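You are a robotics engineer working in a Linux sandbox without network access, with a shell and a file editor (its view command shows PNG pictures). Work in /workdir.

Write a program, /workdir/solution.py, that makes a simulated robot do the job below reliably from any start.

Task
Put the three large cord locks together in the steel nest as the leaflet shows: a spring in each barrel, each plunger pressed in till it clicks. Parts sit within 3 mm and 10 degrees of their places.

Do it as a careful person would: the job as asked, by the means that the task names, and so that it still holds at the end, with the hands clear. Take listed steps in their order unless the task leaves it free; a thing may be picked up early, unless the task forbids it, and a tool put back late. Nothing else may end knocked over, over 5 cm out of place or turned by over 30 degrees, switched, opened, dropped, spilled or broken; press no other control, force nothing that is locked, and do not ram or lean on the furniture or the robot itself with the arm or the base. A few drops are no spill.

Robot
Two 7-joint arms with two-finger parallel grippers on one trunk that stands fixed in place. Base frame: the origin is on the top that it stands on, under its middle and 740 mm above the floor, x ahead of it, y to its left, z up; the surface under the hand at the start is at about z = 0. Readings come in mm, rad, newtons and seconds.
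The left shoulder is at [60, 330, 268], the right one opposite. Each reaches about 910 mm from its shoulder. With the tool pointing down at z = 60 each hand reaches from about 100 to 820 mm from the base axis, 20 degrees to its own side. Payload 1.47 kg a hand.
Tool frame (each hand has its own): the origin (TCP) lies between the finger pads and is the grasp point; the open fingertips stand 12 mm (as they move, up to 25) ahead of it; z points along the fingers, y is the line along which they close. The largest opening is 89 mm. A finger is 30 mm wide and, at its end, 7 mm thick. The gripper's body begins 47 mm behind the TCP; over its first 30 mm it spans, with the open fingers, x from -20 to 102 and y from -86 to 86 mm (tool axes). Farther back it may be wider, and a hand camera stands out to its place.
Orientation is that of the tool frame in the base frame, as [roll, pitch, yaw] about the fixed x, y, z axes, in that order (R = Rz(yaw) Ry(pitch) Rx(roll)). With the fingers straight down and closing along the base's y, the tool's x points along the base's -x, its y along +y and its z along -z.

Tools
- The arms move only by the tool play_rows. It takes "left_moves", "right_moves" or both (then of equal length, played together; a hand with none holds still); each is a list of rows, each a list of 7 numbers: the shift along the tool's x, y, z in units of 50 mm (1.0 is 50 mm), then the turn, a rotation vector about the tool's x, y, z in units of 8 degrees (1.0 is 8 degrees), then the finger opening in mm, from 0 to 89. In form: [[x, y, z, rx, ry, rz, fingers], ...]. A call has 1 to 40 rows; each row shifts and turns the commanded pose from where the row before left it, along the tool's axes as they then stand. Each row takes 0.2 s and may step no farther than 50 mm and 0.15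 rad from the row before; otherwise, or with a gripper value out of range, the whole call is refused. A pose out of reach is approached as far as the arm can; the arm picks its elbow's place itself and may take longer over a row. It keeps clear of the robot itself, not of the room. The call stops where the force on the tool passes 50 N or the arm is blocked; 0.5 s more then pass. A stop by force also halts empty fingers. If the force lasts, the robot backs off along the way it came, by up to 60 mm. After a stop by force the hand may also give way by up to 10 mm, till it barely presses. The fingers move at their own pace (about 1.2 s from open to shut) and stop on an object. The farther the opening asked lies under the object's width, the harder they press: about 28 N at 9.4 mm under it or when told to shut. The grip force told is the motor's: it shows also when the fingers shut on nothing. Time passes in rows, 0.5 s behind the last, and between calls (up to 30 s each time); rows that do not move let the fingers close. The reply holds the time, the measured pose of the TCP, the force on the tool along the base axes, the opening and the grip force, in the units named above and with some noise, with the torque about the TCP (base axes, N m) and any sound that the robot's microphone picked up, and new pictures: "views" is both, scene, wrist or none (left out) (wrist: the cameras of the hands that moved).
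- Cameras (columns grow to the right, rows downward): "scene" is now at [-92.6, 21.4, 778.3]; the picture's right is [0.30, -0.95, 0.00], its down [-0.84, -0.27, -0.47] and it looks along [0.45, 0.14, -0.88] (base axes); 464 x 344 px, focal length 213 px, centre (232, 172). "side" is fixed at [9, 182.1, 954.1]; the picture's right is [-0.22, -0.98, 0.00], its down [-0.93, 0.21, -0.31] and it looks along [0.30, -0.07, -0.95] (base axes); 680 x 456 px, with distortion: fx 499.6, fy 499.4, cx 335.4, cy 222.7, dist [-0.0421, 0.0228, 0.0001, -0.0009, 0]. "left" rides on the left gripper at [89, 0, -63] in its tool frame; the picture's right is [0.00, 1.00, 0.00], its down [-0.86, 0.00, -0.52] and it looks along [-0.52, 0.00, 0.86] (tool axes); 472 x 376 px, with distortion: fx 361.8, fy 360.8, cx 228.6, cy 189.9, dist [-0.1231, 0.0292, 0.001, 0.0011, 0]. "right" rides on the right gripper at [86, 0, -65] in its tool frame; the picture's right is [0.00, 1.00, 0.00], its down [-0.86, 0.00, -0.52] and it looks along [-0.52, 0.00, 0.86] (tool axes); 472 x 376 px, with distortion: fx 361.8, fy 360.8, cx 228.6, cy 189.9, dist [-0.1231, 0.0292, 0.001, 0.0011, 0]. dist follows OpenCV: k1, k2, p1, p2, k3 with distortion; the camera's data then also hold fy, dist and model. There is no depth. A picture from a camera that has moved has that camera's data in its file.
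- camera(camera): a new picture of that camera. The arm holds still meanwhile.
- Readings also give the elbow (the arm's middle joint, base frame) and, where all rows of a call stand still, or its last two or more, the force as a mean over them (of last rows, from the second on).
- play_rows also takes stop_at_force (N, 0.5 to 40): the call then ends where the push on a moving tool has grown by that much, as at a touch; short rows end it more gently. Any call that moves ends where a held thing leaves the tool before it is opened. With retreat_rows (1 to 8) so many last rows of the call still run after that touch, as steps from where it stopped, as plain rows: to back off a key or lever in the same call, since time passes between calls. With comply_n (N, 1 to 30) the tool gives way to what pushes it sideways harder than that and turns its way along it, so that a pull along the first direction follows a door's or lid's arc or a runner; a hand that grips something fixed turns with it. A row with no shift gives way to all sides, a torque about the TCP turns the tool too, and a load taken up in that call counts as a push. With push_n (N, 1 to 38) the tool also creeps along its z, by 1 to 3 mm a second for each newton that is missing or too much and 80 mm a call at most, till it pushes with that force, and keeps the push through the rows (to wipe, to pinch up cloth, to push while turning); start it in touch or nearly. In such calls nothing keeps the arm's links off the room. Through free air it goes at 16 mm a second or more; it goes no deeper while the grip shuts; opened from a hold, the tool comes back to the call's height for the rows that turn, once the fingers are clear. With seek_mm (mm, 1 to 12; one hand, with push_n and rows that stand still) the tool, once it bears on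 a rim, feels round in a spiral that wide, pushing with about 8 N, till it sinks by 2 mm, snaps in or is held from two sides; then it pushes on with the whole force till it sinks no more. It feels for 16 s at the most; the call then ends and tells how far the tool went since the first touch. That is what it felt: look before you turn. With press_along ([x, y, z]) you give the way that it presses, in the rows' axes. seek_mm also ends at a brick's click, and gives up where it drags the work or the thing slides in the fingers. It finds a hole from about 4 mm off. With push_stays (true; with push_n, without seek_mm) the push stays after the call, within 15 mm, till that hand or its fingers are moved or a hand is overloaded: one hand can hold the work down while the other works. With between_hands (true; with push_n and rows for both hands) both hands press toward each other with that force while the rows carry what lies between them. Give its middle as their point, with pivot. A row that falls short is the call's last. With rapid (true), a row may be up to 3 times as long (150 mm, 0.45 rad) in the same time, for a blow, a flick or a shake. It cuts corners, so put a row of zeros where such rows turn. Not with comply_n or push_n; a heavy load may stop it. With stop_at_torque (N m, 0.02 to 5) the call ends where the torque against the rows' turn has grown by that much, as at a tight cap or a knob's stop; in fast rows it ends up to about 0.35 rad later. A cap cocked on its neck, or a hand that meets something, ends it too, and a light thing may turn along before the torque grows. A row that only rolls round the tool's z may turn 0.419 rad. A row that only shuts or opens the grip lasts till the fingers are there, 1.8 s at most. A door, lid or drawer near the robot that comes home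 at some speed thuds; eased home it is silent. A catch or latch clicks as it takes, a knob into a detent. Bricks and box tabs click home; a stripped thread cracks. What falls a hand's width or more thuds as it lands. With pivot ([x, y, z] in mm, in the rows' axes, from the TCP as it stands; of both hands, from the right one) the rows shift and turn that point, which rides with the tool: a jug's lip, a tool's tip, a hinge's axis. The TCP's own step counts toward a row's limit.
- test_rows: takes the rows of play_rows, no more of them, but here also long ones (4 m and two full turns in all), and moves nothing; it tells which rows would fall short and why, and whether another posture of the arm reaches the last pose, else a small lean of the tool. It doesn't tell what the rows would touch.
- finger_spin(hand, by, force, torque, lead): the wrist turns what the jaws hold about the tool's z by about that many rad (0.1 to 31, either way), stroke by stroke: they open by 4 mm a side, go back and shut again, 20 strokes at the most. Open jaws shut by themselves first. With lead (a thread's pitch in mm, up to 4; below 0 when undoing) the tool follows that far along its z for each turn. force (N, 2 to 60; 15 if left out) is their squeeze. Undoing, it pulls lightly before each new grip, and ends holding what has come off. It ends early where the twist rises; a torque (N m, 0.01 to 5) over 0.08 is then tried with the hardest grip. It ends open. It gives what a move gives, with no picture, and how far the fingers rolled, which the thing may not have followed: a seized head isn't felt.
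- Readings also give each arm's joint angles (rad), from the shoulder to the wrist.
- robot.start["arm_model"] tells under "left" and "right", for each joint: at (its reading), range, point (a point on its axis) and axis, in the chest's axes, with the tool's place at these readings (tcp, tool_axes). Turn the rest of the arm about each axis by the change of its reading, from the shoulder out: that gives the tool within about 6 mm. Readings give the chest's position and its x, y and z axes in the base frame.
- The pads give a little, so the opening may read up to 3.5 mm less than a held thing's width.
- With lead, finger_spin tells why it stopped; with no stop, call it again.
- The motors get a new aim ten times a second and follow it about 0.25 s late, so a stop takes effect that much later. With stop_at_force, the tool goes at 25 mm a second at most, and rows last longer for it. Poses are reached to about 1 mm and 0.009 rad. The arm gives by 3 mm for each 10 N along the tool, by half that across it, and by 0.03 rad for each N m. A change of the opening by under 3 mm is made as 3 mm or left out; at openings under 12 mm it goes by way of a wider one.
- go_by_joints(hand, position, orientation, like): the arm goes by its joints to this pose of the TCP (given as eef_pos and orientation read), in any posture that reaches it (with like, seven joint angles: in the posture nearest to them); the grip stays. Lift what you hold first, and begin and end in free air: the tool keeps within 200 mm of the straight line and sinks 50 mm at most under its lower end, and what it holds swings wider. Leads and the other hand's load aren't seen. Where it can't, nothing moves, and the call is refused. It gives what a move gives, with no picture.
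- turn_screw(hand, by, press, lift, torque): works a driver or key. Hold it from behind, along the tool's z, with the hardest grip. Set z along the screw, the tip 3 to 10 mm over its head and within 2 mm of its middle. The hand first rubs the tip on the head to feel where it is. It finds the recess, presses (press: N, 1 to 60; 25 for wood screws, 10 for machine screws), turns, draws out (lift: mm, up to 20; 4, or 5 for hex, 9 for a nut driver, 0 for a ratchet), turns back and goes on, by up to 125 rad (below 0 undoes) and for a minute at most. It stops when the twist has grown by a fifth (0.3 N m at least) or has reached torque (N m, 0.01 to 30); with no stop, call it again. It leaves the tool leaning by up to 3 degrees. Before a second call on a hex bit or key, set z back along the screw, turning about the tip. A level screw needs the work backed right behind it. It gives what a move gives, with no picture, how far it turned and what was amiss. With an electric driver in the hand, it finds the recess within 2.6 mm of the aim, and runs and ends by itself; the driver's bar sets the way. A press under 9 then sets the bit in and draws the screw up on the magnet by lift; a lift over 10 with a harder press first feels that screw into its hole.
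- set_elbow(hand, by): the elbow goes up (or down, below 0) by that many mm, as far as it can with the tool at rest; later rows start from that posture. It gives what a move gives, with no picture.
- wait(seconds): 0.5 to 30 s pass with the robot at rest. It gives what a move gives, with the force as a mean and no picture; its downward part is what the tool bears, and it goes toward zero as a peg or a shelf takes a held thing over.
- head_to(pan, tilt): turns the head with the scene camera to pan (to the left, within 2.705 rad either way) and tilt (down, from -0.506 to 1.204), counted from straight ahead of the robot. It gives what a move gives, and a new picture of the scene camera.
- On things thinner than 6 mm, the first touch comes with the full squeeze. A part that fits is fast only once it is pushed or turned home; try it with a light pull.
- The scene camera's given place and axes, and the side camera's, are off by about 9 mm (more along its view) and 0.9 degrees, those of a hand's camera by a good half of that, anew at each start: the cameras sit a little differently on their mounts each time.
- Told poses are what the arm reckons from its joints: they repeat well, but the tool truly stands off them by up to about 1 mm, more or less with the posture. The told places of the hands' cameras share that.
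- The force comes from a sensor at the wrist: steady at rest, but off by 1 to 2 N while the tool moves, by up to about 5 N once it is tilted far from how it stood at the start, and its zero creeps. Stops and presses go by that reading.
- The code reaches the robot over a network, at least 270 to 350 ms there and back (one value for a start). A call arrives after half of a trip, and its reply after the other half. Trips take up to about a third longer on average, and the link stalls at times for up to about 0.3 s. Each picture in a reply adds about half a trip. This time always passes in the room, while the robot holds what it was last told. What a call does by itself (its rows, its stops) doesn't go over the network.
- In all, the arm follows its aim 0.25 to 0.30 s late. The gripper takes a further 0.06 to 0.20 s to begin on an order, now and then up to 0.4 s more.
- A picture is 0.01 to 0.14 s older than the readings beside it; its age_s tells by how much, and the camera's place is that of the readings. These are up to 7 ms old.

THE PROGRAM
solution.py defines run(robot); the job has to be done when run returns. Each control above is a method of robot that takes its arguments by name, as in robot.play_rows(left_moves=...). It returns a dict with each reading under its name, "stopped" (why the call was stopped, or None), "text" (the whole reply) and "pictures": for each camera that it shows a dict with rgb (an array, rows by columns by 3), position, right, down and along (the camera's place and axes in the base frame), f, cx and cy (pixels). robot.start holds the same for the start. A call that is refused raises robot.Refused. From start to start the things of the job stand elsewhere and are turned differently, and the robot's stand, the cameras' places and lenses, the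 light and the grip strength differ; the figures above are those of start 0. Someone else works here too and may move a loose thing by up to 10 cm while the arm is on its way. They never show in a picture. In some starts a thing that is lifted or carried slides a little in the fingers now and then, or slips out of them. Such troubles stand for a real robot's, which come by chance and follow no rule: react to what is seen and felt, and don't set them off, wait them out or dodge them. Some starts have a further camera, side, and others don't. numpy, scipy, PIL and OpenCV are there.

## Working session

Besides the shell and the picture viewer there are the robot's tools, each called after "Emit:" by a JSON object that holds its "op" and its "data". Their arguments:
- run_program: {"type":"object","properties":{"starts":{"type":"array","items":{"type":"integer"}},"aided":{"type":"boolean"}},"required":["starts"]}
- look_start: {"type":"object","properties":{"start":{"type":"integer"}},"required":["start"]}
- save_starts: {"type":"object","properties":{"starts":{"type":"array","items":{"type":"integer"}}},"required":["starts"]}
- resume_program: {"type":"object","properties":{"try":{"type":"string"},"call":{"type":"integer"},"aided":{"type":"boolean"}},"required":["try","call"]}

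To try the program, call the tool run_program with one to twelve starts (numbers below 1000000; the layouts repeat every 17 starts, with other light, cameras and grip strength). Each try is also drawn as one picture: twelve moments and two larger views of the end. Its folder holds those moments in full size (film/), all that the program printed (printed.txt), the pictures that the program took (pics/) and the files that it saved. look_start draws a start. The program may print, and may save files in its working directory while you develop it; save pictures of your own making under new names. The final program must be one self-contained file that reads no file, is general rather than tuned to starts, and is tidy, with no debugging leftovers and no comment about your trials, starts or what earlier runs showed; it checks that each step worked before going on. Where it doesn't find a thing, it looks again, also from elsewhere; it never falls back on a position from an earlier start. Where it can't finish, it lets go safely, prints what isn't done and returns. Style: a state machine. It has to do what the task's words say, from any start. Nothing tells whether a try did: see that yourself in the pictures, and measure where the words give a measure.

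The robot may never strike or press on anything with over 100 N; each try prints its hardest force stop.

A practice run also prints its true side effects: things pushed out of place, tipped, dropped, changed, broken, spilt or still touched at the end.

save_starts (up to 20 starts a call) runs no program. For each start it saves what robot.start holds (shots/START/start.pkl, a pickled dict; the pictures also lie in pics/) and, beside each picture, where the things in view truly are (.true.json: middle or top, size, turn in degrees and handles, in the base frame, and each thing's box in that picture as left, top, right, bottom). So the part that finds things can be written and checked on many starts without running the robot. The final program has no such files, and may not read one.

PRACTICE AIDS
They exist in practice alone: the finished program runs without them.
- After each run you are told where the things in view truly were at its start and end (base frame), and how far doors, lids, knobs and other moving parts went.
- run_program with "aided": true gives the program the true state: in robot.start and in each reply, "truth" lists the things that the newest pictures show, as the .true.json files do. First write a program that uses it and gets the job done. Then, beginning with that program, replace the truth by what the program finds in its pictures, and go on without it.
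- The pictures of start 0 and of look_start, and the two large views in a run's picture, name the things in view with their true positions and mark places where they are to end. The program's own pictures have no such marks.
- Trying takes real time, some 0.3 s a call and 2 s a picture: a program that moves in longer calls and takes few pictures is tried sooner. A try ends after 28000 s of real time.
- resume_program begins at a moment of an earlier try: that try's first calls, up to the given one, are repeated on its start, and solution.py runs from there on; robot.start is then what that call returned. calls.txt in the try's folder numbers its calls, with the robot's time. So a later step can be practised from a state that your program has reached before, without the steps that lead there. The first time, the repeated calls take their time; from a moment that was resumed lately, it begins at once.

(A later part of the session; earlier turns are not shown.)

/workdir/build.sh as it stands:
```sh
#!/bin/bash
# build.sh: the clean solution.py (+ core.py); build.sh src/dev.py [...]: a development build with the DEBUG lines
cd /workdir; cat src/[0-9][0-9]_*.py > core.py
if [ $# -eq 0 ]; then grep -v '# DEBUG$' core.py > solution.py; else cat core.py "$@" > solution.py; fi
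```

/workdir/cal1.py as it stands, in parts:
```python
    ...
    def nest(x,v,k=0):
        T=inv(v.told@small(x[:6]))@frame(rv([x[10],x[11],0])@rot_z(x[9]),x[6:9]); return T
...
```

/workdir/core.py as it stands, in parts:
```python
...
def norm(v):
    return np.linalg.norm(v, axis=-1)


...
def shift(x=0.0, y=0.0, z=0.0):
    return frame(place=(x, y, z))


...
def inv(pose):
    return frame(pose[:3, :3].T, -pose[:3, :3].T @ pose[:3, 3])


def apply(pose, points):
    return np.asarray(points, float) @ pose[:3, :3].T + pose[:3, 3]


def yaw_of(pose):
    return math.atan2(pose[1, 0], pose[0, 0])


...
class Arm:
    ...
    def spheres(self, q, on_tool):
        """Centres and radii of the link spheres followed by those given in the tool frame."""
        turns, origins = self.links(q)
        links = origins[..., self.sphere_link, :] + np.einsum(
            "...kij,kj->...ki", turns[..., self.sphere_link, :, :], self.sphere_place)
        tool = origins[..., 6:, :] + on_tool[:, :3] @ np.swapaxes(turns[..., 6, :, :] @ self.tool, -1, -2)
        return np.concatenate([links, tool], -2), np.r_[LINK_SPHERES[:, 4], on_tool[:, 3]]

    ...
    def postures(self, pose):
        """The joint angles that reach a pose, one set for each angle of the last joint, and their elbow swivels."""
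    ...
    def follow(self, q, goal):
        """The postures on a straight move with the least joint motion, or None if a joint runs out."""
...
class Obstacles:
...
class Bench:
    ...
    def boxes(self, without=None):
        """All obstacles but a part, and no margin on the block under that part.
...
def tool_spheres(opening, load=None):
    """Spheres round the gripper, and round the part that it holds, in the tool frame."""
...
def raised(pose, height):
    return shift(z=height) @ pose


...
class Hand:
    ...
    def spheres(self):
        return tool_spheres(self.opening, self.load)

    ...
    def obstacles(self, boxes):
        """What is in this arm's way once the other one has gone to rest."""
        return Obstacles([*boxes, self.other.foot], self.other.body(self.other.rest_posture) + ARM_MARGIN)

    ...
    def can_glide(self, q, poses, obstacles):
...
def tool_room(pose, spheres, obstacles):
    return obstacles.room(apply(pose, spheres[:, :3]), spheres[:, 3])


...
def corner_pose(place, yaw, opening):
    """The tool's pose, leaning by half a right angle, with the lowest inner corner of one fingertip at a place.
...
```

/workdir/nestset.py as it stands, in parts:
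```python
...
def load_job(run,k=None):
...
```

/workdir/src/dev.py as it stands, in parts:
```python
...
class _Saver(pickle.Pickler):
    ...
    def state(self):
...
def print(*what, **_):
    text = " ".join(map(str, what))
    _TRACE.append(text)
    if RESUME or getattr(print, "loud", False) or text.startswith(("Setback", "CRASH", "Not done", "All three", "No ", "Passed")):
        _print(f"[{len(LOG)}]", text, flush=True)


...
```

Emit:
{"op": "run_program", "data": {"starts": [273,275]}}

```text
start 273: the program ran to its end; ended at 67 s after 39 calls; force stops 0; side effects: none; picture: runs/046_start273/film.png
truly, at the start (base frame, mm): large lock barrel middle [210.0, 85.0, 18.0], turned -123.0 degrees; large lock spring middle [309.0, -486.0, 7.0], turned -2.0 degrees; large lock barrel middle [159.0, -127.0, 18.0], turned -19.0 degrees; large lock barrel middle [120.0, 51.0, 18.0], turned 155.0 degrees; large lock spring middle [346.0, -380.0, 7.0], turned 33.0 degrees; large lock plunger middle [334.0, 31.0, 6.0], turned 153.0 degrees; large lock plunger middle [346.0, -219.0, 6.0], turned -141.0 degrees; large lock plunger middle [216.0, -55.0, 6.0], turned -106.0 degrees; leaflet middle [496.0, -208.0, 133.0], turned -89.0 degrees; barrel rack middle [268.0, 15.0, 9.0], turned -90.0 degrees; plunger rack middle [268.0, -365.0, 9.0], turned -90.0 degrees
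truly, at the end (base frame, mm): large lock barrel middle [210.0, 85.0, 18.0], turned -123.0 degrees; large lock spring middle [309.0, -486.0, 7.0], turned -2.0 degrees; large lock barrel middle [159.0, -127.0, 18.0], turned -19.0 degrees; large lock spring middle [261.0, -176.0, 13.0], turned 27.0 degrees; large lock barrel middle [120.0, 51.0, 18.0], turned 155.0 degrees; large lock plunger middle [334.0, 31.0, 6.0], turned 153.0 degrees; large lock plunger middle [346.0, -219.0, 6.0], turned -141.0 degrees; large lock plunger middle [216.0, -55.0, 6.0], turned -106.0 degrees
[21] Setback in size_up_pocket: no hand can reach over the nest
[22] Setback in size_up_pocket: no hand can reach over the nest
[23] Setback in size_up_pocket: no hand can reach over the nest
[24] Setback in size_up_pocket: no hand can reach over the nest
[25] Setback in size_up_pocket: no hand can reach over the nest
[26] Setback in size_up_pocket: no hand can reach over the nest
[27] Setback in size_up_pocket: no hand can reach over the nest
[28] Setback in size_up_pocket: no hand can reach over the nest
[29] Setback in size_up_pocket: no hand can reach over the nest
[30] Setback in size_up_pocket: no hand can reach over the nest
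[31] Setback in size_up_pocket: no hand can reach over the nest
[32] Setback in size_up_pocket: no hand can reach over the nest
[33] Setback in size_up_pocket: no hand can reach over the nest
[34] Setback in size_up_pocket: no hand can reach over the nest
[35] Setback in size_up_pocket: no hand can reach over the nest
[36] Setback in size_up_pocket: no hand can reach over the nest
[37] Setback in size_up_pocket: no hand can reach over the nest
[39] Not done: cord lock 1 has no barrel, no spring, no plunger.
[39] Not done: cord lock 2 has no barrel, no spring, no plunger.
[39] Not done: cord lock 3 has no barrel, no spring, no plunger.

start 275: the program ran to its end; ended at 442 s after 230 calls; force stops 0; side effects: none; picture: runs/046_start275/film.png
truly, at the start (base frame, mm): large lock barrel middle [261.0, -151.0, 18.0], turned -155.0 degrees; large lock spring middle [481.0, -383.0, 7.0], turned 108.0 degrees; large lock barrel middle [379.0, -41.0, 18.0], turned -158.0 degrees; large lock spring middle [502.0, -151.0, 7.0], turned 25.0 degrees; large lock barrel middle [454.0, -145.0, 18.0], turned 154.0 degrees; large lock spring middle [654.0, -272.0, 7.0], turned 32.0 degrees; large lock plunger middle [378.0, -346.0, 6.0], turned -147.0 degrees; large lock plunger middle [387.0, -264.0, 6.0], turned -152.0 degrees; large lock plunger middle [326.0, -156.0, 6.0], turned -33.0 degrees; leaflet middle [569.0, 26.0, 133.0], turned -44.0 degrees; plunger rack middle [518.0, -281.0, 9.0], turned -45.0 degrees; barrel rack middle [250.0, -12.0, 9.0], turned -45.0 degrees
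truly, at the end (base frame, mm): large lock barrel middle [407.0, -183.0, 24.0], turned -45.0 degrees; large lock spring middle [377.0, -153.0, 17.0], turned -97.0 degrees; large lock barrel middle [377.0, -153.0, 24.0], turned -46.0 degrees; large lock spring middle [347.0, -124.0, 17.0], turned 172.0 degrees; large lock barrel middle [347.0, -124.0, 24.0], turned 135.0 degrees; large lock spring middle [407.0, -183.0, 17.0], turned -26.0 degrees; large lock plunger middle [377.0, -153.0, 40.0], turned -47.0 degrees; large lock plunger middle [347.0, -124.0, 40.0], turned -44.0 degrees; large lock plunger middle [407.0, -183.0, 40.0], turned -43.0 degrees
[95] Setback in approach: the spring (upright) at (413, -297) is not seen there any more
[230] All three cord locks are together.
```

```bash
cd /workdir && cat > t65.py <<'E'
from nestset import *
run='runs/046_start273'
job=load_job(run,21); b=job.bench
print(b.crowded,b.nest[:3,3],b.leaflet[:3,3],[str(p) for p in b.loose])
pocket=min(b.crowded); mouth=b.pocket(pocket,S.NEST_TOP)
poses=[S.corner_pose(mouth@S.shift(-24),S.yaw_of(mouth)+t,48) for t in np.radians([90,-90])]
for h in job.hands:
  for k,pose in enumerate(poses):
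    obs,sp,above=h.obstacles(b.boxes()),S.tool_spheres(48),S.raised(pose,22)
    print(h.side,k,'palm',S.tool_room(pose,sp[:len(S.PALM_SPHERES)],obs).round(1),'above',S.tool_room(above,sp,obs).round(1))
    q,sw=h.arm.postures(above)
    if not len(q): print('  no postures'); continue
    c,r=h.arm.spheres(q,np.vstack([S.PALM_SPHERES,(0,0,-10,45)])); L=len(S.LINK_SPHERES)
    room=obs.room(c[...,2:L,:],r[2:L]+S.LINK_MARGIN); tf=S.Obstacles([h.foot]).room(c[...,13:,:],r[13:])
    ws=(S.norm(c[:,13:L,None]-c[:,None,:5])-r[13:L,None]-r[:5]).min((1,2))
    for i in range(0,len(q),max(1,len(q)//12)): print('  ',q[i],round(sw[i],2),'room %.0f foot %.0f wrist %.0f'%(room[i],tf[i],ws[i]),h.can_glide(q[i],[S.raised(pose,-10)],obs))
E
python3 t65.py; python3 - <<'E'
import pickle,numpy as np
np.set_printoptions(precision=2,suppress=True,linewidth=200)
rows=pickle.load(open('/workdir/v/swings.pkl','rb'))
for r in rows:
    if r[0] in('038_start103','033_start1') and r[5][2]<80 and abs(r[5][0]-258)<40 and abs(r[5][1]+175)<60: print(r[:6])
E
```

```text
{1} [ 257.81 -174.4     0.01] [ 398.19 -207.93    0.  ] ['plunger (flat) at (334, 30)', 'barrel (upright) at (120, 49)', 'barrel (upright) at (207, 85)', 'spring (upright) at (343, -378)', 'spring (upright) at (307, -484)', 'plunger (flat) at (214, -55)', 'barrel (upright) at (157, -128)', 'plunger (flat) at (346, -219)']
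left 0 palm 45.9 above 22.2
   [ 0.17  1.32  1.25  1.43 -0.47  1.41 -1.8 ] 1.16 room -19 foot 352 wrist 229 False
   [ 0.21  1.22  1.13  1.44 -0.33  1.37 -1.88] 1.01 room -13 foot 353 wrist 229 False
   [ 0.26  1.12  1.02  1.45 -0.2   1.35 -1.96] 0.87 room -5 foot 354 wrist 230 False
   [ 0.33  1.04  0.89  1.45 -0.07  1.33 -2.04] 0.74 room 2 foot 355 wrist 229 False
   [ 0.41  0.97  0.76  1.45  0.06  1.33 -2.12] 0.6 room 9 foot 356 wrist 229 False
   [ 0.5   0.91  0.61  1.45  0.18  1.34 -2.2 ] 0.47 room 15 foot 357 wrist 230 False
   [ 0.62  0.86  0.44  1.44  0.32  1.37 -2.28] 0.33 room 15 foot 359 wrist 230 False
   [ 0.76  0.82  0.25  1.43  0.45  1.41 -2.36] 0.18 room 15 foot 360 wrist 230 False
   [ 0.92  0.81  0.02  1.42  0.59  1.47 -2.44] 0.02 room 15 foot 362 wrist 231 False
   [ 1.1   0.82 -0.23  1.41  0.75  1.54 -2.52] -0.17 room 15 foot 363 wrist 232 False
   [ 1.29  0.89 -0.52  1.39  0.93  1.65 -2.6 ] -0.4 room 15 foot 364 wrist 233 False
   [ 1.47  1.02 -0.86  1.37  1.16  1.82 -2.68] -0.71 room 15 foot 365 wrist 234 False
   [-2.   -0.83  2.84  1.4   0.79  1.57 -2.54] -0.22 room 15 foot 364 wrist 232 False
   [-1.81 -0.91  2.54  1.38  0.98  1.69 -2.62] -0.46 room 15 foot 365 wrist 233 False
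   [-1.62 -1.08  2.17  1.36  1.24  1.89 -2.7 ] -0.81 room 15 foot 365 wrist 234 False
left 1 palm 33.1 above 22.2
   [ 0.46  1.04  1.28  1.99 -1.73  1.67  2.38] 0.97 room -49 foot 286 wrist 167 False
   [ 1.71  0.49 -0.28  2.03 -0.98  0.81  2.22] -0.13 room -49 foot 286 wrist 187 False
   [ 2.16  0.62 -0.78  2.07 -0.64  0.63  2.02] -0.42 room -70 foot 278 wrist 183 False
   [ 2.34  0.76 -0.98  2.09 -0.34  0.55  1.82] -0.61 room -77 foot 272 wrist 181 False
   [ 2.45  0.89 -1.09  2.1  -0.06  0.52  1.62] -0.76 room -77 foot 267 wrist 180 False
   [ 2.53  1.02 -1.16  2.1   0.23  0.53  1.42] -0.9 room -78 foot 265 wrist 180 False
   [ 2.59  1.17 -1.24  2.08  0.52  0.59  1.22] -1.07 room -80 foot 265 wrist 182 False
   [-1.3  -0.51  2.71  2.04 -0.9   0.76  2.18] -0.21 room -49 foot 285 wrist 186 False
   [-0.94 -0.65  2.31  2.07 -0.58  0.61  1.98] -0.46 room -74 foot 277 wrist 167 False
   [-0.77 -0.78  2.14  2.1  -0.28  0.54  1.78] -0.64 room -77 foot 271 wrist 159 False
   [-0.68 -0.91  2.04  2.1  -0.    0.52  1.58] -0.79 room -77 foot 267 wrist 156 False
   [-0.6  -1.05  1.96  2.1   0.28  0.54  1.38] -0.93 room -79 foot 265 wrist 155 False
   [-0.54 -1.21  1.89  2.07  0.58  0.61  1.18] -1.11 room -80 foot 265 wrist 157 False
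right 0 palm 45.9 above 22.2
   [-0.28  0.24  0.69  2.4   0.16  1.28 -2.8 ] -0.16 room 15 foot 147 wrist 128 False
   [-0.68  0.4   1.08  2.4  -0.    1.26 -2.64] -0.35 room 15 foot 147 wrist 114 False
   [-0.84  0.57  1.24  2.4  -0.17  1.28 -2.48] -0.54 room 15 foot 147 wrist 111 False
   [-0.93  0.77  1.33  2.39 -0.33  1.32 -2.32] -0.74 room 15 foot 147 wrist 111 False
   [-0.98  0.98  1.39  2.37 -0.49  1.41 -2.16] -0.96 room 15 foot 147 wrist 112 False
   [-1.01  1.22  1.45  2.35 -0.64  1.53 -2.  ] -1.2 room -0 foot 147 wrist 115 False
   [ 1.73  0.92 -1.41  2.31  0.85  1.77  2.78] 0.91 room 6 foot 147 wrist 158 False
   [ 2.53 -0.35 -2.13  2.4   0.04  1.26 -2.68] -0.3 room 15 foot 147 wrist 148 False
   [ 2.33 -0.53 -1.93  2.4  -0.12  1.27 -2.52] -0.49 room 15 foot 147 wrist 148 False
   [ 2.23 -0.72 -1.83  2.39 -0.29  1.31 -2.36] -0.69 room 15 foot 147 wrist 149 False
   [ 2.17 -0.92 -1.76  2.38 -0.45  1.38 -2.2 ] -0.9 room 15 foot 147 wrist 150 False
   [ 2.13 -1.15 -1.71  2.36 -0.61  1.49 -2.04] -1.13 room 4 foot 147 wrist 153 False
   [-1.4  -1.    1.71  2.31  0.88  1.83  2.74] 0.99 room -7 foot 147 wrist 122 False
right 1 palm 33.1 above 22.2
  no postures
('033_start1', 'left', False, array([ 0.88,  0.81,  0.08,  1.42,  0.56,  1.45, -2.42]), array([ 1.01,  0.48,  0.08,  1.64,  0.26,  1.17, -1.38]), array([ 263.11, -175.  ,   69.93]))
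('033_start1', 'left', False, array([ 0.87,  0.81,  0.08,  1.42,  0.55,  1.45, -2.42]), array([ 0.84,  0.87,  0.17,  1.33,  0.5 ,  1.46, -2.35]), array([ 263.5 , -174.44,   69.17]))
('033_start1', 'left', False, array([ 0.92,  0.81,  0.03,  1.42,  0.59,  1.47, -2.44]), array([ 0.87,  0.93,  0.17,  1.21,  0.5 ,  1.5 , -2.31]), array([ 263.25, -174.3 ,   69.09]))
('038_start103', 'left', False, array([ 0.88,  0.81,  0.08,  1.42,  0.56,  1.45, -2.42]), array([ 1.01,  0.48,  0.08,  1.64,  0.26,  1.16, -1.38]), array([ 262.91, -175.55,   68.91]))
('038_start103', 'left', False, array([ 0.88,  0.81,  0.08,  1.42,  0.56,  1.45, -2.42]), array([ 0.91,  0.86,  0.07,  1.32,  0.58,  1.48, -2.38]), array([ 263.37, -175.47,   68.94]))
('038_start103', 'left', False, array([ 0.88,  0.81,  0.08,  1.42,  0.56,  1.45, -2.42]), array([ 0.89,  0.93,  0.13,  1.2 ,  0.53,  1.51, -2.32]), array([ 263.32, -175.33,   69.  ]))
```

```bash
cd /workdir && cat > solution.py <<'E'
import pickle
def run(robot):
    pickle.dump(dict(robot.start), open("state.pkl", "wb"))
    for k, v in robot.start.items():
        if "joint" in k or "eef" in k or "orient" in k or "width" in k or "force" in k or "torque" in k or k=="text": print(k, str(v)[:700])
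    robot.call = None
    robot.camera(camera="scene")
E
```

```text
(no output)
```

Emit:
{"op": "resume_program", "data": {"try": "045_start275", "call": 89}}

```text
start 275: the program ran to its end; ended at 180 s after 1 calls; force stops 1, the hardest at 54 N; side effects: none; picture: runs/047_start275/film.png
truly, at the start (base frame, mm): large lock barrel middle [261.0, -151.0, 18.0], turned -155.0 degrees; large lock spring middle [481.0, -383.0, 7.0], turned 108.0 degrees; large lock barrel middle [379.0, -41.0, 18.0], turned -158.0 degrees; large lock spring middle [502.0, -151.0, 7.0], turned 25.0 degrees; large lock barrel middle [454.0, -145.0, 18.0], turned 154.0 degrees; large lock spring middle [654.0, -272.0, 7.0], turned 32.0 degrees; large lock plunger middle [378.0, -346.0, 6.0], turned -147.0 degrees; large lock plunger middle [387.0, -264.0, 6.0], turned -152.0 degrees; large lock plunger middle [326.0, -156.0, 6.0], turned -33.0 degrees; leaflet middle [569.0, 26.0, 133.0], turned -44.0 degrees; plunger rack middle [518.0, -281.0, 9.0], turned -45.0 degrees; barrel rack middle [250.0, -12.0, 9.0], turned -45.0 degrees
truly, at the end (base frame, mm): large lock barrel middle [406.0, -183.0, 24.0], turned -45.0 degrees; large lock spring middle [481.0, -383.0, 7.0], turned 108.0 degrees; large lock barrel middle [377.0, -153.0, 24.0], turned -46.0 degrees; large lock spring middle [348.0, -123.0, 17.0], turned 163.0 degrees; large lock barrel middle [347.0, -124.0, 24.0], turned 135.0 degrees; large lock spring middle [654.0, -272.0, 7.0], turned 32.0 degrees; large lock plunger middle [378.0, -346.0, 6.0], turned -147.0 degrees; large lock plunger middle [387.0, -264.0, 6.0], turned -152.0 degrees; large lock plunger middle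 [326.0, -156.0, 6.0], turned -33.0 degrees
text time_s: 179.7
left_eef_pos: [362.1, 351.4, 524.7]
left_orientation: [-2.679, -0.269, -0.794]
left_force: [-8.7, -2.6, 2.6]
left_ft_torque: [0.34, -0.71, 0.48]
left_gripper_width: 59.5
left_grip_force: 0.4
left_joint angles: [0.183, -0.815, -0.047, 2.019, -0.248, 1.449, -0.62]
left_elbow: [-113.9, 364.9, 507.0]
right_eef_pos: [370.3, -442.4, 480.0]
right_orientation: [-3.14, -0.002, -1.99]
right_force: [0.1, 0.1, -0.1]
right_ft_torque: [-0.02, 0.02, 0.0]
right_gripper_width: 24.4
right_grip_force: 0.0
right_joint angles: [-0.291, -0.367, -0.037, 1.667, -0.016, 1.84, 1.66]
right_elbow: [6.0, -315.8, 560.0]
chest position: [0.0, 0.2, 267.8]
chest axes: [[1.0, 0.0001, 0.0001], [-0.0001, 1.0, 0.0
left_eef_pos [362.1, 351.4, 524.7]
left_orientation [-2.679, -0.269, -0.794]
left_force [-8.7, -2.6, 2.6]
left_ft_torque [0.34, -0.71, 0.48]
left_gripper_width 59.5
left_grip_force 0.4
left_joint angles [0.183, -0.815, -0.047, 2.019, -0.248, 1.449, -0.62]
right_eef_pos [370.3, -442.4, 480.0]
right_orientation [-3.14, -0.002, -1.99]
right_force [0.1, 0.1, -0.1]
right_ft_torque [-0.02, 0.02, 0.0]
right_gripper_width 24.4
right_grip_force 0.0
right_joint angles [-0.291, -0.367, -0.037, 1.667, -0.016, 1.84, 1.66]
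```

Emit:
{"op": "resume_program", "data": {"try": "045_start275", "call": 88}}

```text
start 275: the program ran to its end; ended at 178 s after 1 calls; force stops 0; side effects: none; picture: runs/048_start275/film.png
truly, at the start (base frame, mm): large lock barrel middle [261.0, -151.0, 18.0], turned -155.0 degrees; large lock spring middle [481.0, -383.0, 7.0], turned 108.0 degrees; large lock barrel middle [379.0, -41.0, 18.0], turned -158.0 degrees; large lock spring middle [502.0, -151.0, 7.0], turned 25.0 degrees; large lock barrel middle [454.0, -145.0, 18.0], turned 154.0 degrees; large lock spring middle [654.0, -272.0, 7.0], turned 32.0 degrees; large lock plunger middle [378.0, -346.0, 6.0], turned -147.0 degrees; large lock plunger middle [387.0, -264.0, 6.0], turned -152.0 degrees; large lock plunger middle [326.0, -156.0, 6.0], turned -33.0 degrees; leaflet middle [569.0, 26.0, 133.0], turned -44.0 degrees; plunger rack middle [518.0, -281.0, 9.0], turned -45.0 degrees; barrel rack middle [250.0, -12.0, 9.0], turned -45.0 degrees
truly, at the end (base frame, mm): large lock barrel middle [406.0, -183.0, 24.0], turned -45.0 degrees; large lock spring middle [481.0, -383.0, 7.0], turned 108.0 degrees; large lock barrel middle [377.0, -153.0, 24.0], turned -46.0 degrees; large lock spring middle [348.0, -123.0, 17.0], turned 163.0 degrees; large lock barrel middle [347.0, -124.0, 24.0], turned 135.0 degrees; large lock spring middle [654.0, -272.0, 7.0], turned 32.0 degrees; large lock plunger middle [378.0, -346.0, 6.0], turned -147.0 degrees; large lock plunger middle [387.0, -264.0, 6.0], turned -152.0 degrees; large lock plunger middle [326.0, -156.0, 6.0], turned -33.0 degrees
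text time_s: 177.3
left_eef_pos: [421.1, 219.4, 516.2]
left_orientation: [-2.733, -0.565, -0.721]
left_force: [-0.2, 0.4, 0.4]
left_ft_torque: [-0.04, 0.01, -0.04]
left_gripper_width: 59.5
left_grip_force: 0.1
left_joint angles: [0.696, -0.73, -0.138, 2.087, -0.447, 1.187, 0.007]
left_elbow: [-54.9, 435.9, 521.0]
right_eef_pos: [370.0, -442.8, 479.9]
right_orientation: [-3.14, -0.002, -1.991]
right_force: [0.1, 0.1, -0.1]
right_ft_torque: [-0.01, 0.01, 0.0]
right_gripper_width: 24.4
right_grip_force: 0.0
right_joint angles: [-0.291, -0.367, -0.038, 1.667, -0.016, 1.84, 1.66]
right_elbow: [6.0, -315.8, 560.0]
chest position: [0.0, 0.1, 267.8]
chest axes: [[1.0, 0.0001, 0.0], [-0.0001, 1.0, 0.0], [
left_eef_pos [421.1, 219.4, 516.2]
left_orientation [-2.733, -0.565, -0.721]
left_force [-0.2, 0.4, 0.4]
left_ft_torque [-0.04, 0.01, -0.04]
left_gripper_width 59.5
left_grip_force 0.1
left_joint angles [0.696, -0.73, -0.138, 2.087, -0.447, 1.187, 0.007]
right_eef_pos [370.0, -442.8, 479.9]
right_orientation [-3.14, -0.002, -1.991]
right_force [0.1, 0.1, -0.1]
right_ft_torque [-0.01, 0.01, 0.0]
right_gripper_width 24.4
right_grip_force 0.0
right_joint angles [-0.291, -0.367, -0.038, 1.667, -0.016, 1.84, 1.66]
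```

```bash
cd /workdir && ./build.sh && cat > t66.py <<'E'
from nestset import *
for run in sorted(glob.glob('runs/038_*')+glob.glob('runs/04[036]_*')):
    job=load_job(run); b=job.bench
    lf=S.apply(S.inv(b.nest),b.leaflet[:3,3])
    print(run[5:],int(run.split('start')[1])%17,b.nest[:2,3].round(),round(np.degrees(S.yaw_of(b.nest))),b.extent,'leaflet',lf.round(1)[:2])
job=load_job('runs/046_start275'); b=job.bench; h=job.hands[0]
for r in ('048','047'):
    st=pickle.load(open(f'runs/{r}_start275/state.pkl','rb')); h.readings.update(st)
    c,rad=h.arm.spheres(h.q,h.spheres); p=S.apply(S.inv(b.nest),c); k=(p[:,1]+rad).argmax(); print(r,'farthest back',(p[:,1]+rad).max().round(),k-len(S.LINK_SPHERES),p[k])
print(h.rest_posture)
for run in ('runs/046_start273','runs/038_start103'):
    job=load_job(run); b=job.bench; h=job.hands[0]
    mouth=b.pocket(1,S.NEST_TOP); pose=S.corner_pose(mouth@S.shift(-24),S.yaw_of(mouth)+np.pi/2,48)
    q,_=h.arm.postures(S.raised(pose,22)); q=q[np.abs(q-[0.92,0.81,0.02,1.42,0.59,1.47,-2.44]).max(1).argmin()]
    path=h.arm.follow(q,S.raised(pose,-10)); c,r=h.arm.spheres(path,np.zeros((1,4))); L=len(S.LINK_SPHERES)
    for i,bx in enumerate(b.boxes()):
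        rr=S.Obstacles([bx]).room(c[:,2:L],r[2:L]+S.LINK_MARGIN)
        if rr.min()<15: print(run,i,bx.pose[:3,3],bx.half,rr)
E
python3 t66.py; ls runs/047_start275/pics | tail -4
```

```text
038_start102 0 [358. 125.] -90 (np.int64(-640), np.int64(620), np.int64(410)) leaflet [ 36.4 156.5]
038_start103 1 [ 257. -176.] -90 (np.int64(-620), np.int64(620), np.int64(380)) leaflet [ 35.8 143.3]
038_start104 2 [ 377. -154.] -45 (np.int64(-610), np.int64(630), np.int64(400)) leaflet [ 37.4 143.2]
038_start105 3 [ 378. -154.] -45 (np.int64(-620), np.int64(650), np.int64(400)) leaflet [ 10.5 167.9]
038_start106 4 [ 258. -175.] -90 (np.int64(-620), np.int64(620), np.int64(390)) leaflet [ 29.1 140.9]
038_start107 5 [257. 125.] -90 (np.int64(-630), np.int64(620), np.int64(400)) leaflet [ 28.1 152.7]
038_start108 6 [ 378. -153.] -45 (np.int64(-620), np.int64(630), np.int64(390)) leaflet [ 48.  163.8]
038_start109 7 [358. 125.] -90 (np.int64(-620), np.int64(620), np.int64(400)) leaflet [-53.1 174.7]
038_start112 10 [ 377. -153.] -45 (np.int64(-610), np.int64(620), np.int64(390)) leaflet [ 40.2 176.3]
038_start114 12 [358. 125.] -90 (np.int64(-610), np.int64(620), np.int64(400)) leaflet [ 40.7 156.1]
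038_start116 14 [ 376. -154.] -45 (np.int64(-620), np.int64(600), np.int64(390)) leaflet [ -1.5 151.2]
038_start118 16 [ 308. -225.] -90 (np.int64(-620), np.int64(630), np.int64(400)) leaflet [103.8 134.2]
040_start208 4 [ 257. -176.] -90 (np.int64(-640), np.int64(610), np.int64(400)) leaflet [ 23.  140.3]
043_start216 12 [358. 125.] -90 (np.int64(-610), np.int64(620), np.int64(400)) leaflet [ 39.  154.8]
043_start217 13 [358. 125.] -90 (np.int64(-610), np.int64(630), np.int64(370)) leaflet [-85.  168.9]
043_start218 14 [ 377. -153.] -45 (np.int64(-620), np.int64(630), np.int64(390)) leaflet [ -2.8 151.1]
043_start219 15 [ 378. -153.] -45 (np.int64(-560), np.int64(600), np.int64(400)) leaflet [ 76.1 163.1]
043_start220 16 [ 309. -224.] -90 (np.int64(-640), np.int64(610), np.int64(420)) leaflet [102.5 133.2]
043_start224 3 [ 378. -153.] -45 (np.int64(-610), np.int64(620), np.int64(390)) leaflet [ 11.3 166.2]
043_start225 4 [ 259. -175.] -90 (np.int64(-620), np.int64(620), np.int64(400)) leaflet [ 26.1 140.3]
043_start236 15 [ 377. -153.] -45 (np.int64(-570), np.int64(630), np.int64(400)) leaflet [ 76.3 163.5]
043_start237 16 [ 308. -225.] -90 (np.int64(-610), np.int64(610), np.int64(390)) leaflet [103.2 134. ]
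043_start242 4 [ 258. -175.] -90 (np.int64(-630), np.int64(620), np.int64(380)) leaflet [ 26.1 140. ]
046_start273 1 [ 258. -174.] -90 (np.int64(-620), np.int64(610), np.int64(380)) leaflet [ 33.4 140.4]
046_start275 3 [ 377. -154.] -45 (np.int64(-540), np.int64(600), np.int64(390)) leaflet [ 11.7 168.5]
048 farthest back 344.0 73 [-271.82  325.36  572.06]
047 farthest back 395.0 73 [-386.98  375.72  589.24]
[ 0.   -0.63 -0.    1.85 -0.    1.92 -1.64]
runs/046_start273 7 [ 485.12 -207.06  149.57] [210.    0.5 133. ] [15.03 11.03  7.03  3.03 -0.97]
runs/038_start103 7 [ 487.51 -209.2   149.57] [210.    0.5 133. ] [17.13 13.13  9.13  5.13  1.13]
115_scene.json
115_scene.png
```

View /workdir/runs/047_start275/film.png

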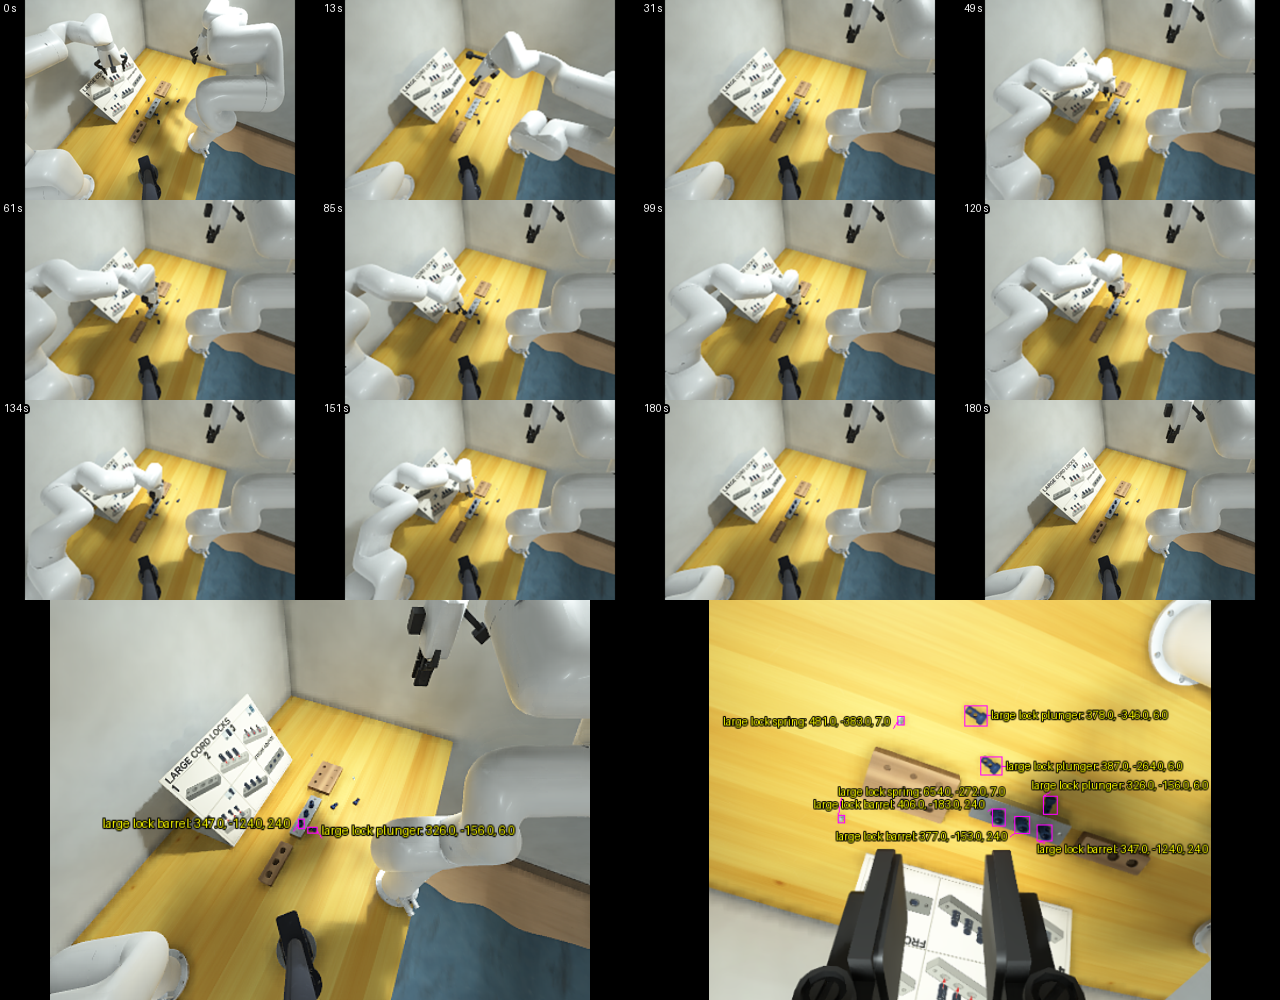

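```bash
cd /workdir && md5sum solution.py && wc -l src/*.py && cat src/60_hand.py
```

```text
e54827e11735665e0aa4df20f924dfe5  solution.py
    23 src/00_head.py
   111 src/10_geom.py
   162 src/20_arm.py
   141 src/25_shapes.py
   215 src/30_view.py
   205 src/40_find.py
   186 src/50_bench.py
   308 src/60_hand.py
   107 src/65_measure.py
   314 src/70_plan.py
    65 src/75_tip.py
   617 src/80_job.py
   113 src/dev.py
    24 src/e1.py
    38 src/e2.py
    48 src/e3.py
     8 src/h0.py
    20 src/h1.py
    21 src/h2.py
     8 src/h3.py
    31 src/h4.py
    51 src/h5.py
   112 src/h6.py
    13 src/h7.py
     9 src/h8.py
    16 src/h9.py
    63 src/xarm.py
    44 src/xbase.py
   108 src/xvis.py
  3181 total
# ---------------------------------------------------------------- moving a hand

LINK_MARGIN, PALM_MARGIN, TRAVEL_MARGIN = 14.0, 4.0, 10.0
ARM_MARGIN = np.array([0, 0, 0, 8])    # added to the other arm's spheres
TRAVEL_FLOOR = Box(np.eye(4), centred(4000), centred(4000), (-500, 38), 0)
BALL = 1.1 * unit(np.array([p for p in itertools.product((-1, 0, 1), repeat=3) if any(p)], float))


def tool_spheres(opening, load=None):
    """Spheres round the gripper, and round the part that it holds, in the tool frame."""
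    spheres = [PALM_SPHERES + [0, 0, 0, PALM_MARGIN], finger_spheres(round(opening, 1))]
    if load:
        along = np.outer([0.2, 0.5, 0.8], UP) * load.shape.height
        spheres.append(np.c_[apply(load.in_tool, along), np.full(3, load.shape.length / 2 + 1)])
    return np.vstack(spheres)


def raised(pose, height):
    return shift(z=height) @ pose


@dataclass
class Load:
    shape: Shape
    in_tool: np.ndarray
    width: float


class Hand:
    """One arm with its gripper and camera. `readings` is shared by both hands and always holds the newest."""

    def __init__(self, robot, side, readings):
        self.robot, self.side, self.readings = robot, side, readings
        self.arm = Arm(robot.start, side)
        self.aim, self.grip, self.load = self.pose, FULL_OPENING, None
        self.mount = inv(self.pose) @ View(robot.start["pictures"][side]).told
        self.correction = np.eye(4)
        self.other = self.rest_posture = None
        self.idle_force, self.clicks = np.zeros(3), 0
        self.balked = np.zeros((0, 7))    # postures that the arm was stopped at or could not get to
        self.foot = Box(shift(*self.arm.shoulder[:2]), (0, 0), (0, 0), (0, 215), 70)

    @property
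    def pose(self):
        turn = Rotation.from_euler("xyz", self.readings[self.side + "_orientation"]).as_matrix()
        return frame(turn, self.readings[self.side + "_eef_pos"])

    @property
    def q(self):
        return np.array(self.readings[self.side + "_joint angles"])

    @property
    def opening(self):
        return float(np.clip(self.readings[self.side + "_gripper_width"], 0, FULL_OPENING))

    @property
    def force(self):
        return np.array(self.readings[self.side + "_force"])

    @property
    def spheres(self):
        return tool_spheres(self.opening, self.load)

    def body(self, q):
        """Spheres round the whole arm in a posture, in the base frame."""
        fingers = [(0, y * (self.opening / 2 + 12), z, 30) for y in (-1, 1) for z in (0, -45)]
        return np.column_stack(self.arm.spheres(q, np.vstack([PALM_SPHERES, fingers])))

    # ---- commands

    def call(self, control, **arguments):
        try:
            reply = getattr(self.robot, control)(**arguments)
        except self.robot.Refused as refusal:
            raise Setback(f"{control} was refused: {refusal}") from refusal
        self.readings.update(reply)
        self.clicks += any(word in str(reply.get("heard")) for word in ("snap", "click"))
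        return reply

    def glide(self, goal, step=35.0, **options):
        """Move the tool along a straight line, `step` mm a row; gives the reply."""
        start = self.aim
        distance, angle = gap_between(start, goal)
        count = max(1, math.ceil(max(distance / step, angle / 0.12)))
        poses = [between(start, goal, k / count) for k in range(count + 1)]
        moves = [inv(a) @ b for a, b in zip(poses, poses[1:])]
        rows = [np.r_[move[:3, 3] / 50, to_rotvec(move[:3, :3]) / rad(8), self.grip].tolist() for move in moves]
        for first in range(0, count, 40):
            reply = self.call("play_rows", **{self.side + "_moves": rows[first:first + 40]}, **options)
            self.aim = poses[min(first + 40, count)]
            if reply["stopped"]:
                share = (self.pose - start)[:3, 3] @ (goal - start)[:3, 3] / max(distance, 1e-3) ** 2
                self.aim = between(start, goal, np.clip(share, 0, 1))
                if gap_between(self.pose, self.aim)[0] > 3:
                    self.aim = self.pose
                break
        return reply

    def move(self, goal, step=35.0):
        """A glide through free air, which has to arrive."""
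        reply = self.glide(goal, step)
        self.check_arrival(goal, reply["stopped"])

    def feel(self, goal, force, step):
        """Glide until the tool meets something; tells whether it did."""
        stopped = self.glide(goal, step, stop_at_force=force)["stopped"]
        if not stopped and self.load:
            self.check_load()
        return bool(stopped)

    def ease_down(self, goal, beyond):
        """Lower the load to a pose or `beyond` it, following a chamfer that it meets; gives how far short it ends."""
        short = math.inf
        for _ in range(5):
            blocked = self.feel(raised(goal, -beyond), 3, 1.2)
            self.check_load()
            before, short = short, self.pose[2, 3] - goal[2, 3]
            print("insert", blocked, (self.pose - goal)[:3, 3], self.force)  # DEBUG
            if not blocked or not 1.2 < short < before - 0.3:
                break
            stop = self.aim
            self.glide(raised(stop, -3))
            aside = shift(*np.clip(0.4 * (self.force - self.idle_force)[:2], -1, 1))
            print("   leaned", (self.pose - goal)[:3, 3], self.force - self.idle_force)  # DEBUG
            goal = aside @ goal
            self.glide(aside @ raised(stop, self.pose[2, 3] - stop[2, 3] + 0.5))
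        return short

    def lean(self, depth, spot):
        """Bear down by so much more, steering against the arm's sideways give; gives the reply."""
        aside = 0.5 * (spot - self.pose[:2, 3]) + 0.12 * (self.force - self.idle_force)[:2]
        return self.glide(shift(*np.clip(aside, -1, 1), -depth) @ self.aim)

    def check_arrival(self, goal, stopped):
        distance, angle = gap_between(self.pose, goal)
        if stopped or distance > 4 or angle > 0.05:
            self.call("wait", seconds=0.5)
            self.aim = self.pose
            self.check_load()
            raise Setback(f"the {self.side} hand did not arrive: {stopped or 'it fell short'}")

    def has_lost_load(self):
        return self.load is not None and self.opening < self.load.width - 4.5

    def check_load(self):
        if self.has_lost_load():
            raise Setback(f"the {self.load.shape.name} has slipped out")

    def set_fingers(self, opening):
        if opening != self.grip:
            self.grip = float(opening)
            self.glide(self.aim)

    def swing(self, q):
        """Go to a posture by the joints; tells whether the robot agreed to."""
        goal = self.arm.pose(q)
        try:
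            reply = self.call("go_by_joints", hand=self.side, position=goal[:3, 3].tolist(), like=q.tolist(),
                              orientation=Rotation.from_matrix(goal[:3, :3]).as_euler("xyz").tolist())
        except Setback:
            return False
        if reply["stopped"] and not self.has_lost_load():
            self.balked = np.vstack([self.balked, self.q, q])
        self.aim = goal
        self.check_arrival(goal, reply["stopped"])
        return True

    def look(self):
        view = View(self.call("camera", camera=self.side)["pictures"][self.side], self)
        arms = np.vstack([self.other.body(self.other.q), self.body(self.q)[:13]])
        view.robot_solids = [s[:3] + s[3] * BALL for s in arms] + [box.corners for box in TRUNK]
        view.robot_solids += [solid + [*hand.arm.shoulder[:2], 0] for hand in (self, self.other) for solid in ARM_FOOT]
        if self.load:
            view.load_solids = self.load.shape.at(view.tool @ self.load.in_tool)
        return view

    # ---- planning

    def obstacles_now(self, boxes):
        return Obstacles([*boxes, self.other.foot], self.other.body(self.other.q) + ARM_MARGIN)

    def obstacles(self, boxes):
        """What is in this arm's way once the other one has gone to rest."""
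        return Obstacles([*boxes, self.other.foot], self.other.body(self.other.rest_posture) + ARM_MARGIN)

    def room_to_balked(self, q):
        """A made-up gap that keeps plans away from the postures where the arm has balked."""
        return 100 * (np.abs(q[..., None, :] - self.balked).max(-1).min(-1, initial=9) - 0.2)

    def link_room(self, q, obstacles):
        """The room that postures leave round the arm's links, and between the arm's two ends."""
        centres, radii = self.arm.spheres(q, np.vstack([PALM_SPHERES, (0, 0, -10, 45)]))
        wrist, palm = 13, len(LINK_SPHERES)

        def gap(outer, inner):
            apart = norm(centres[..., outer, None, :] - centres[..., None, inner, :])
            return (apart - radii[outer, None] - radii[inner]).min((-1, -2))

        room = obstacles.room(centres[..., 2:palm, :], radii[2:palm] + LINK_MARGIN)
        to_foot = Obstacles([self.foot]).room(centres[..., wrist:, :], radii[wrist:])
        to_forearm, to_shoulder = gap(np.s_[palm:], np.s_[:15]) - 8, gap(np.s_[wrist:palm], np.s_[:5]) - 24
        return np.min([room, to_foot, to_forearm, to_shoulder, self.room_to_balked(q)], 0)

    def gripper_room(self, q, obstacles):
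        """The room that postures leave round the gripper and its load."""
        centres, radii = self.arm.spheres(q, self.spheres)
        return obstacles.room(centres[:, len(LINK_SPHERES):], radii[len(LINK_SPHERES):])

    def posture_for(self, poses, obstacles):
        """The best posture at the first pose from which the arm can glide through the others, and its cost."""
        q, swivel = self.arm.postures(poses[0])
        cost = self.arm.awkwardness(q, swivel) + 0.15 * np.abs(q - self.q).max(1, initial=0)
        order = np.argsort(cost)[:120]
        q, cost = q[order], cost[order]
        room = self.link_room(q, obstacles) if len(q) else cost
        cost = np.where(room > 0, cost + 0.02 * np.maximum(25 - room, 0), np.inf)
        for _ in range(3):
            if not np.isfinite(cost).any():
                break
            best = cost.argmin()
            if self.can_glide(q[best], poses[1:], obstacles):
                return q[best], cost[best]
            cost[np.abs(q - q[best]).max(1) < 0.25] = np.inf
        return None, np.inf

    def can_glide(self, q, poses, obstacles):
        for pose in poses:
            path = self.arm.follow(q, pose)
            if path is None or abs(path[-1, 6]) > 2.85 or path[:, 5].min() < 0.1:
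                return False
            if self.link_room(path, obstacles).min() < 0:
                return False
            q = path[-1]
        return True

    def can_swing(self, a, b, obstacles, for_tool):
        """Whether the straight line between two postures is free; ends that lie near things may be left and met."""
        span = np.abs(b - a).max()
        share = np.linspace(0, 1, 3 + int(span / 0.04))
        path = a + share[:, None] * (b - a)
        for room, margin in ((self.gripper_room(path, for_tool), TRAVEL_MARGIN), (self.link_room(path, obstacles), 0)):
            ease = np.minimum(room[0] + 25 * span * share, room[-1] + 25 * span * (1 - share))
            if (room < np.minimum(margin, ease - 2)).any():
                return False
        return True

    def swing_in_parts(self, goal, depth=0):
        """Swing along the straight line in joints, in pieces so short that the tool's way bends little.

        A piece that the robot refuses is halved as well, and glided once it is short.
        """
        start = self.q
        places = self.arm.links(start + np.linspace(0, 1, 11)[:, None] * (goal - start))[1][:, 6]
        bend = norm(places - np.linspace(places[0], places[-1], 11)).max()
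        sag = min(places[0, 2], places[-1, 2]) - places[:, 2].min()
        if bend < 110 and sag < 25 and self.swing(goal):
            return
        if depth < 5 and np.abs(goal - start).max() > 0.4:
            self.swing_in_parts((start + goal) / 2, depth + 1)
            self.swing_in_parts(goal, depth + 1)
        else:
            self.move(self.arm.pose(goal))

    def route(self, goal, boxes):
        """The postures to swing to on a free way to a goal, or None."""
        start = self.q
        if np.abs(goal - start).max() < 0.02:
            return []
        obstacles, for_tool = self.obstacles_now(boxes), self.obstacles_now([*boxes, TRAVEL_FLOOR])
        chance, middle = np.random.default_rng(0), (start + goal) / 2
        back = np.eye(7)[1] * -self.arm.sign[1]
        routes = [[], *([middle + lift * back] for lift in (0.12, 0.25, 0.45)),
                  *([start + lift * back, goal + lift * back] for lift in (0.15, 0.3, 0.5, 0.7))]
        for spread in np.linspace(0.1, 0.8, 150):
            stray = chance.normal(0, spread, 7) * [1, 0.5, 0.6, 0.7, 0.6, 0.7, 0.5] + 0.5 * spread * back
            routes += [[middle + stray], [start + stray, goal + stray]]
        for route in routes:
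            if route:
                postures = np.array(route)
                room = np.r_[self.gripper_room(postures, for_tool) - TRAVEL_MARGIN, self.link_room(postures, obstacles)]
                if room.min() < 0 or self.arm.room_to_limits(postures).min() < 0.15:
                    continue
            stops = [start, *route, goal]
            if all(self.can_swing(a, b, obstacles, for_tool) for a, b in zip(stops, stops[1:])):
                return stops[1:]
        return None

    def travel(self, goal, boxes):
        """Go to a posture; if there is no way there, though the arm is free to move, later plans shun it."""
        stops = self.route(goal, boxes)
        if stops is None:
            if self.route(self.rest_posture, boxes) is not None:
                self.balked = np.vstack([self.balked, goal])
            raise Setback(f"no free way for the {self.side} arm")
        for stop in stops:
            self.swing_in_parts(stop)

    def viewing_pose(self, point, distance, yaw, tilt):
        """The tool's pose with the camera aimed at a point, `tilt` away from straight down."""
        axis = self.mount[:3, 2]
        turn = tool_turn(yaw, math.atan2(-axis[0], axis[2]) - tilt)
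        return frame(turn, point - turn @ (self.mount[:3, 3] + distance * axis))


def tool_room(pose, spheres, obstacles):
    return obstacles.room(apply(pose, spheres[:, :3]), spheres[:, 3])
```

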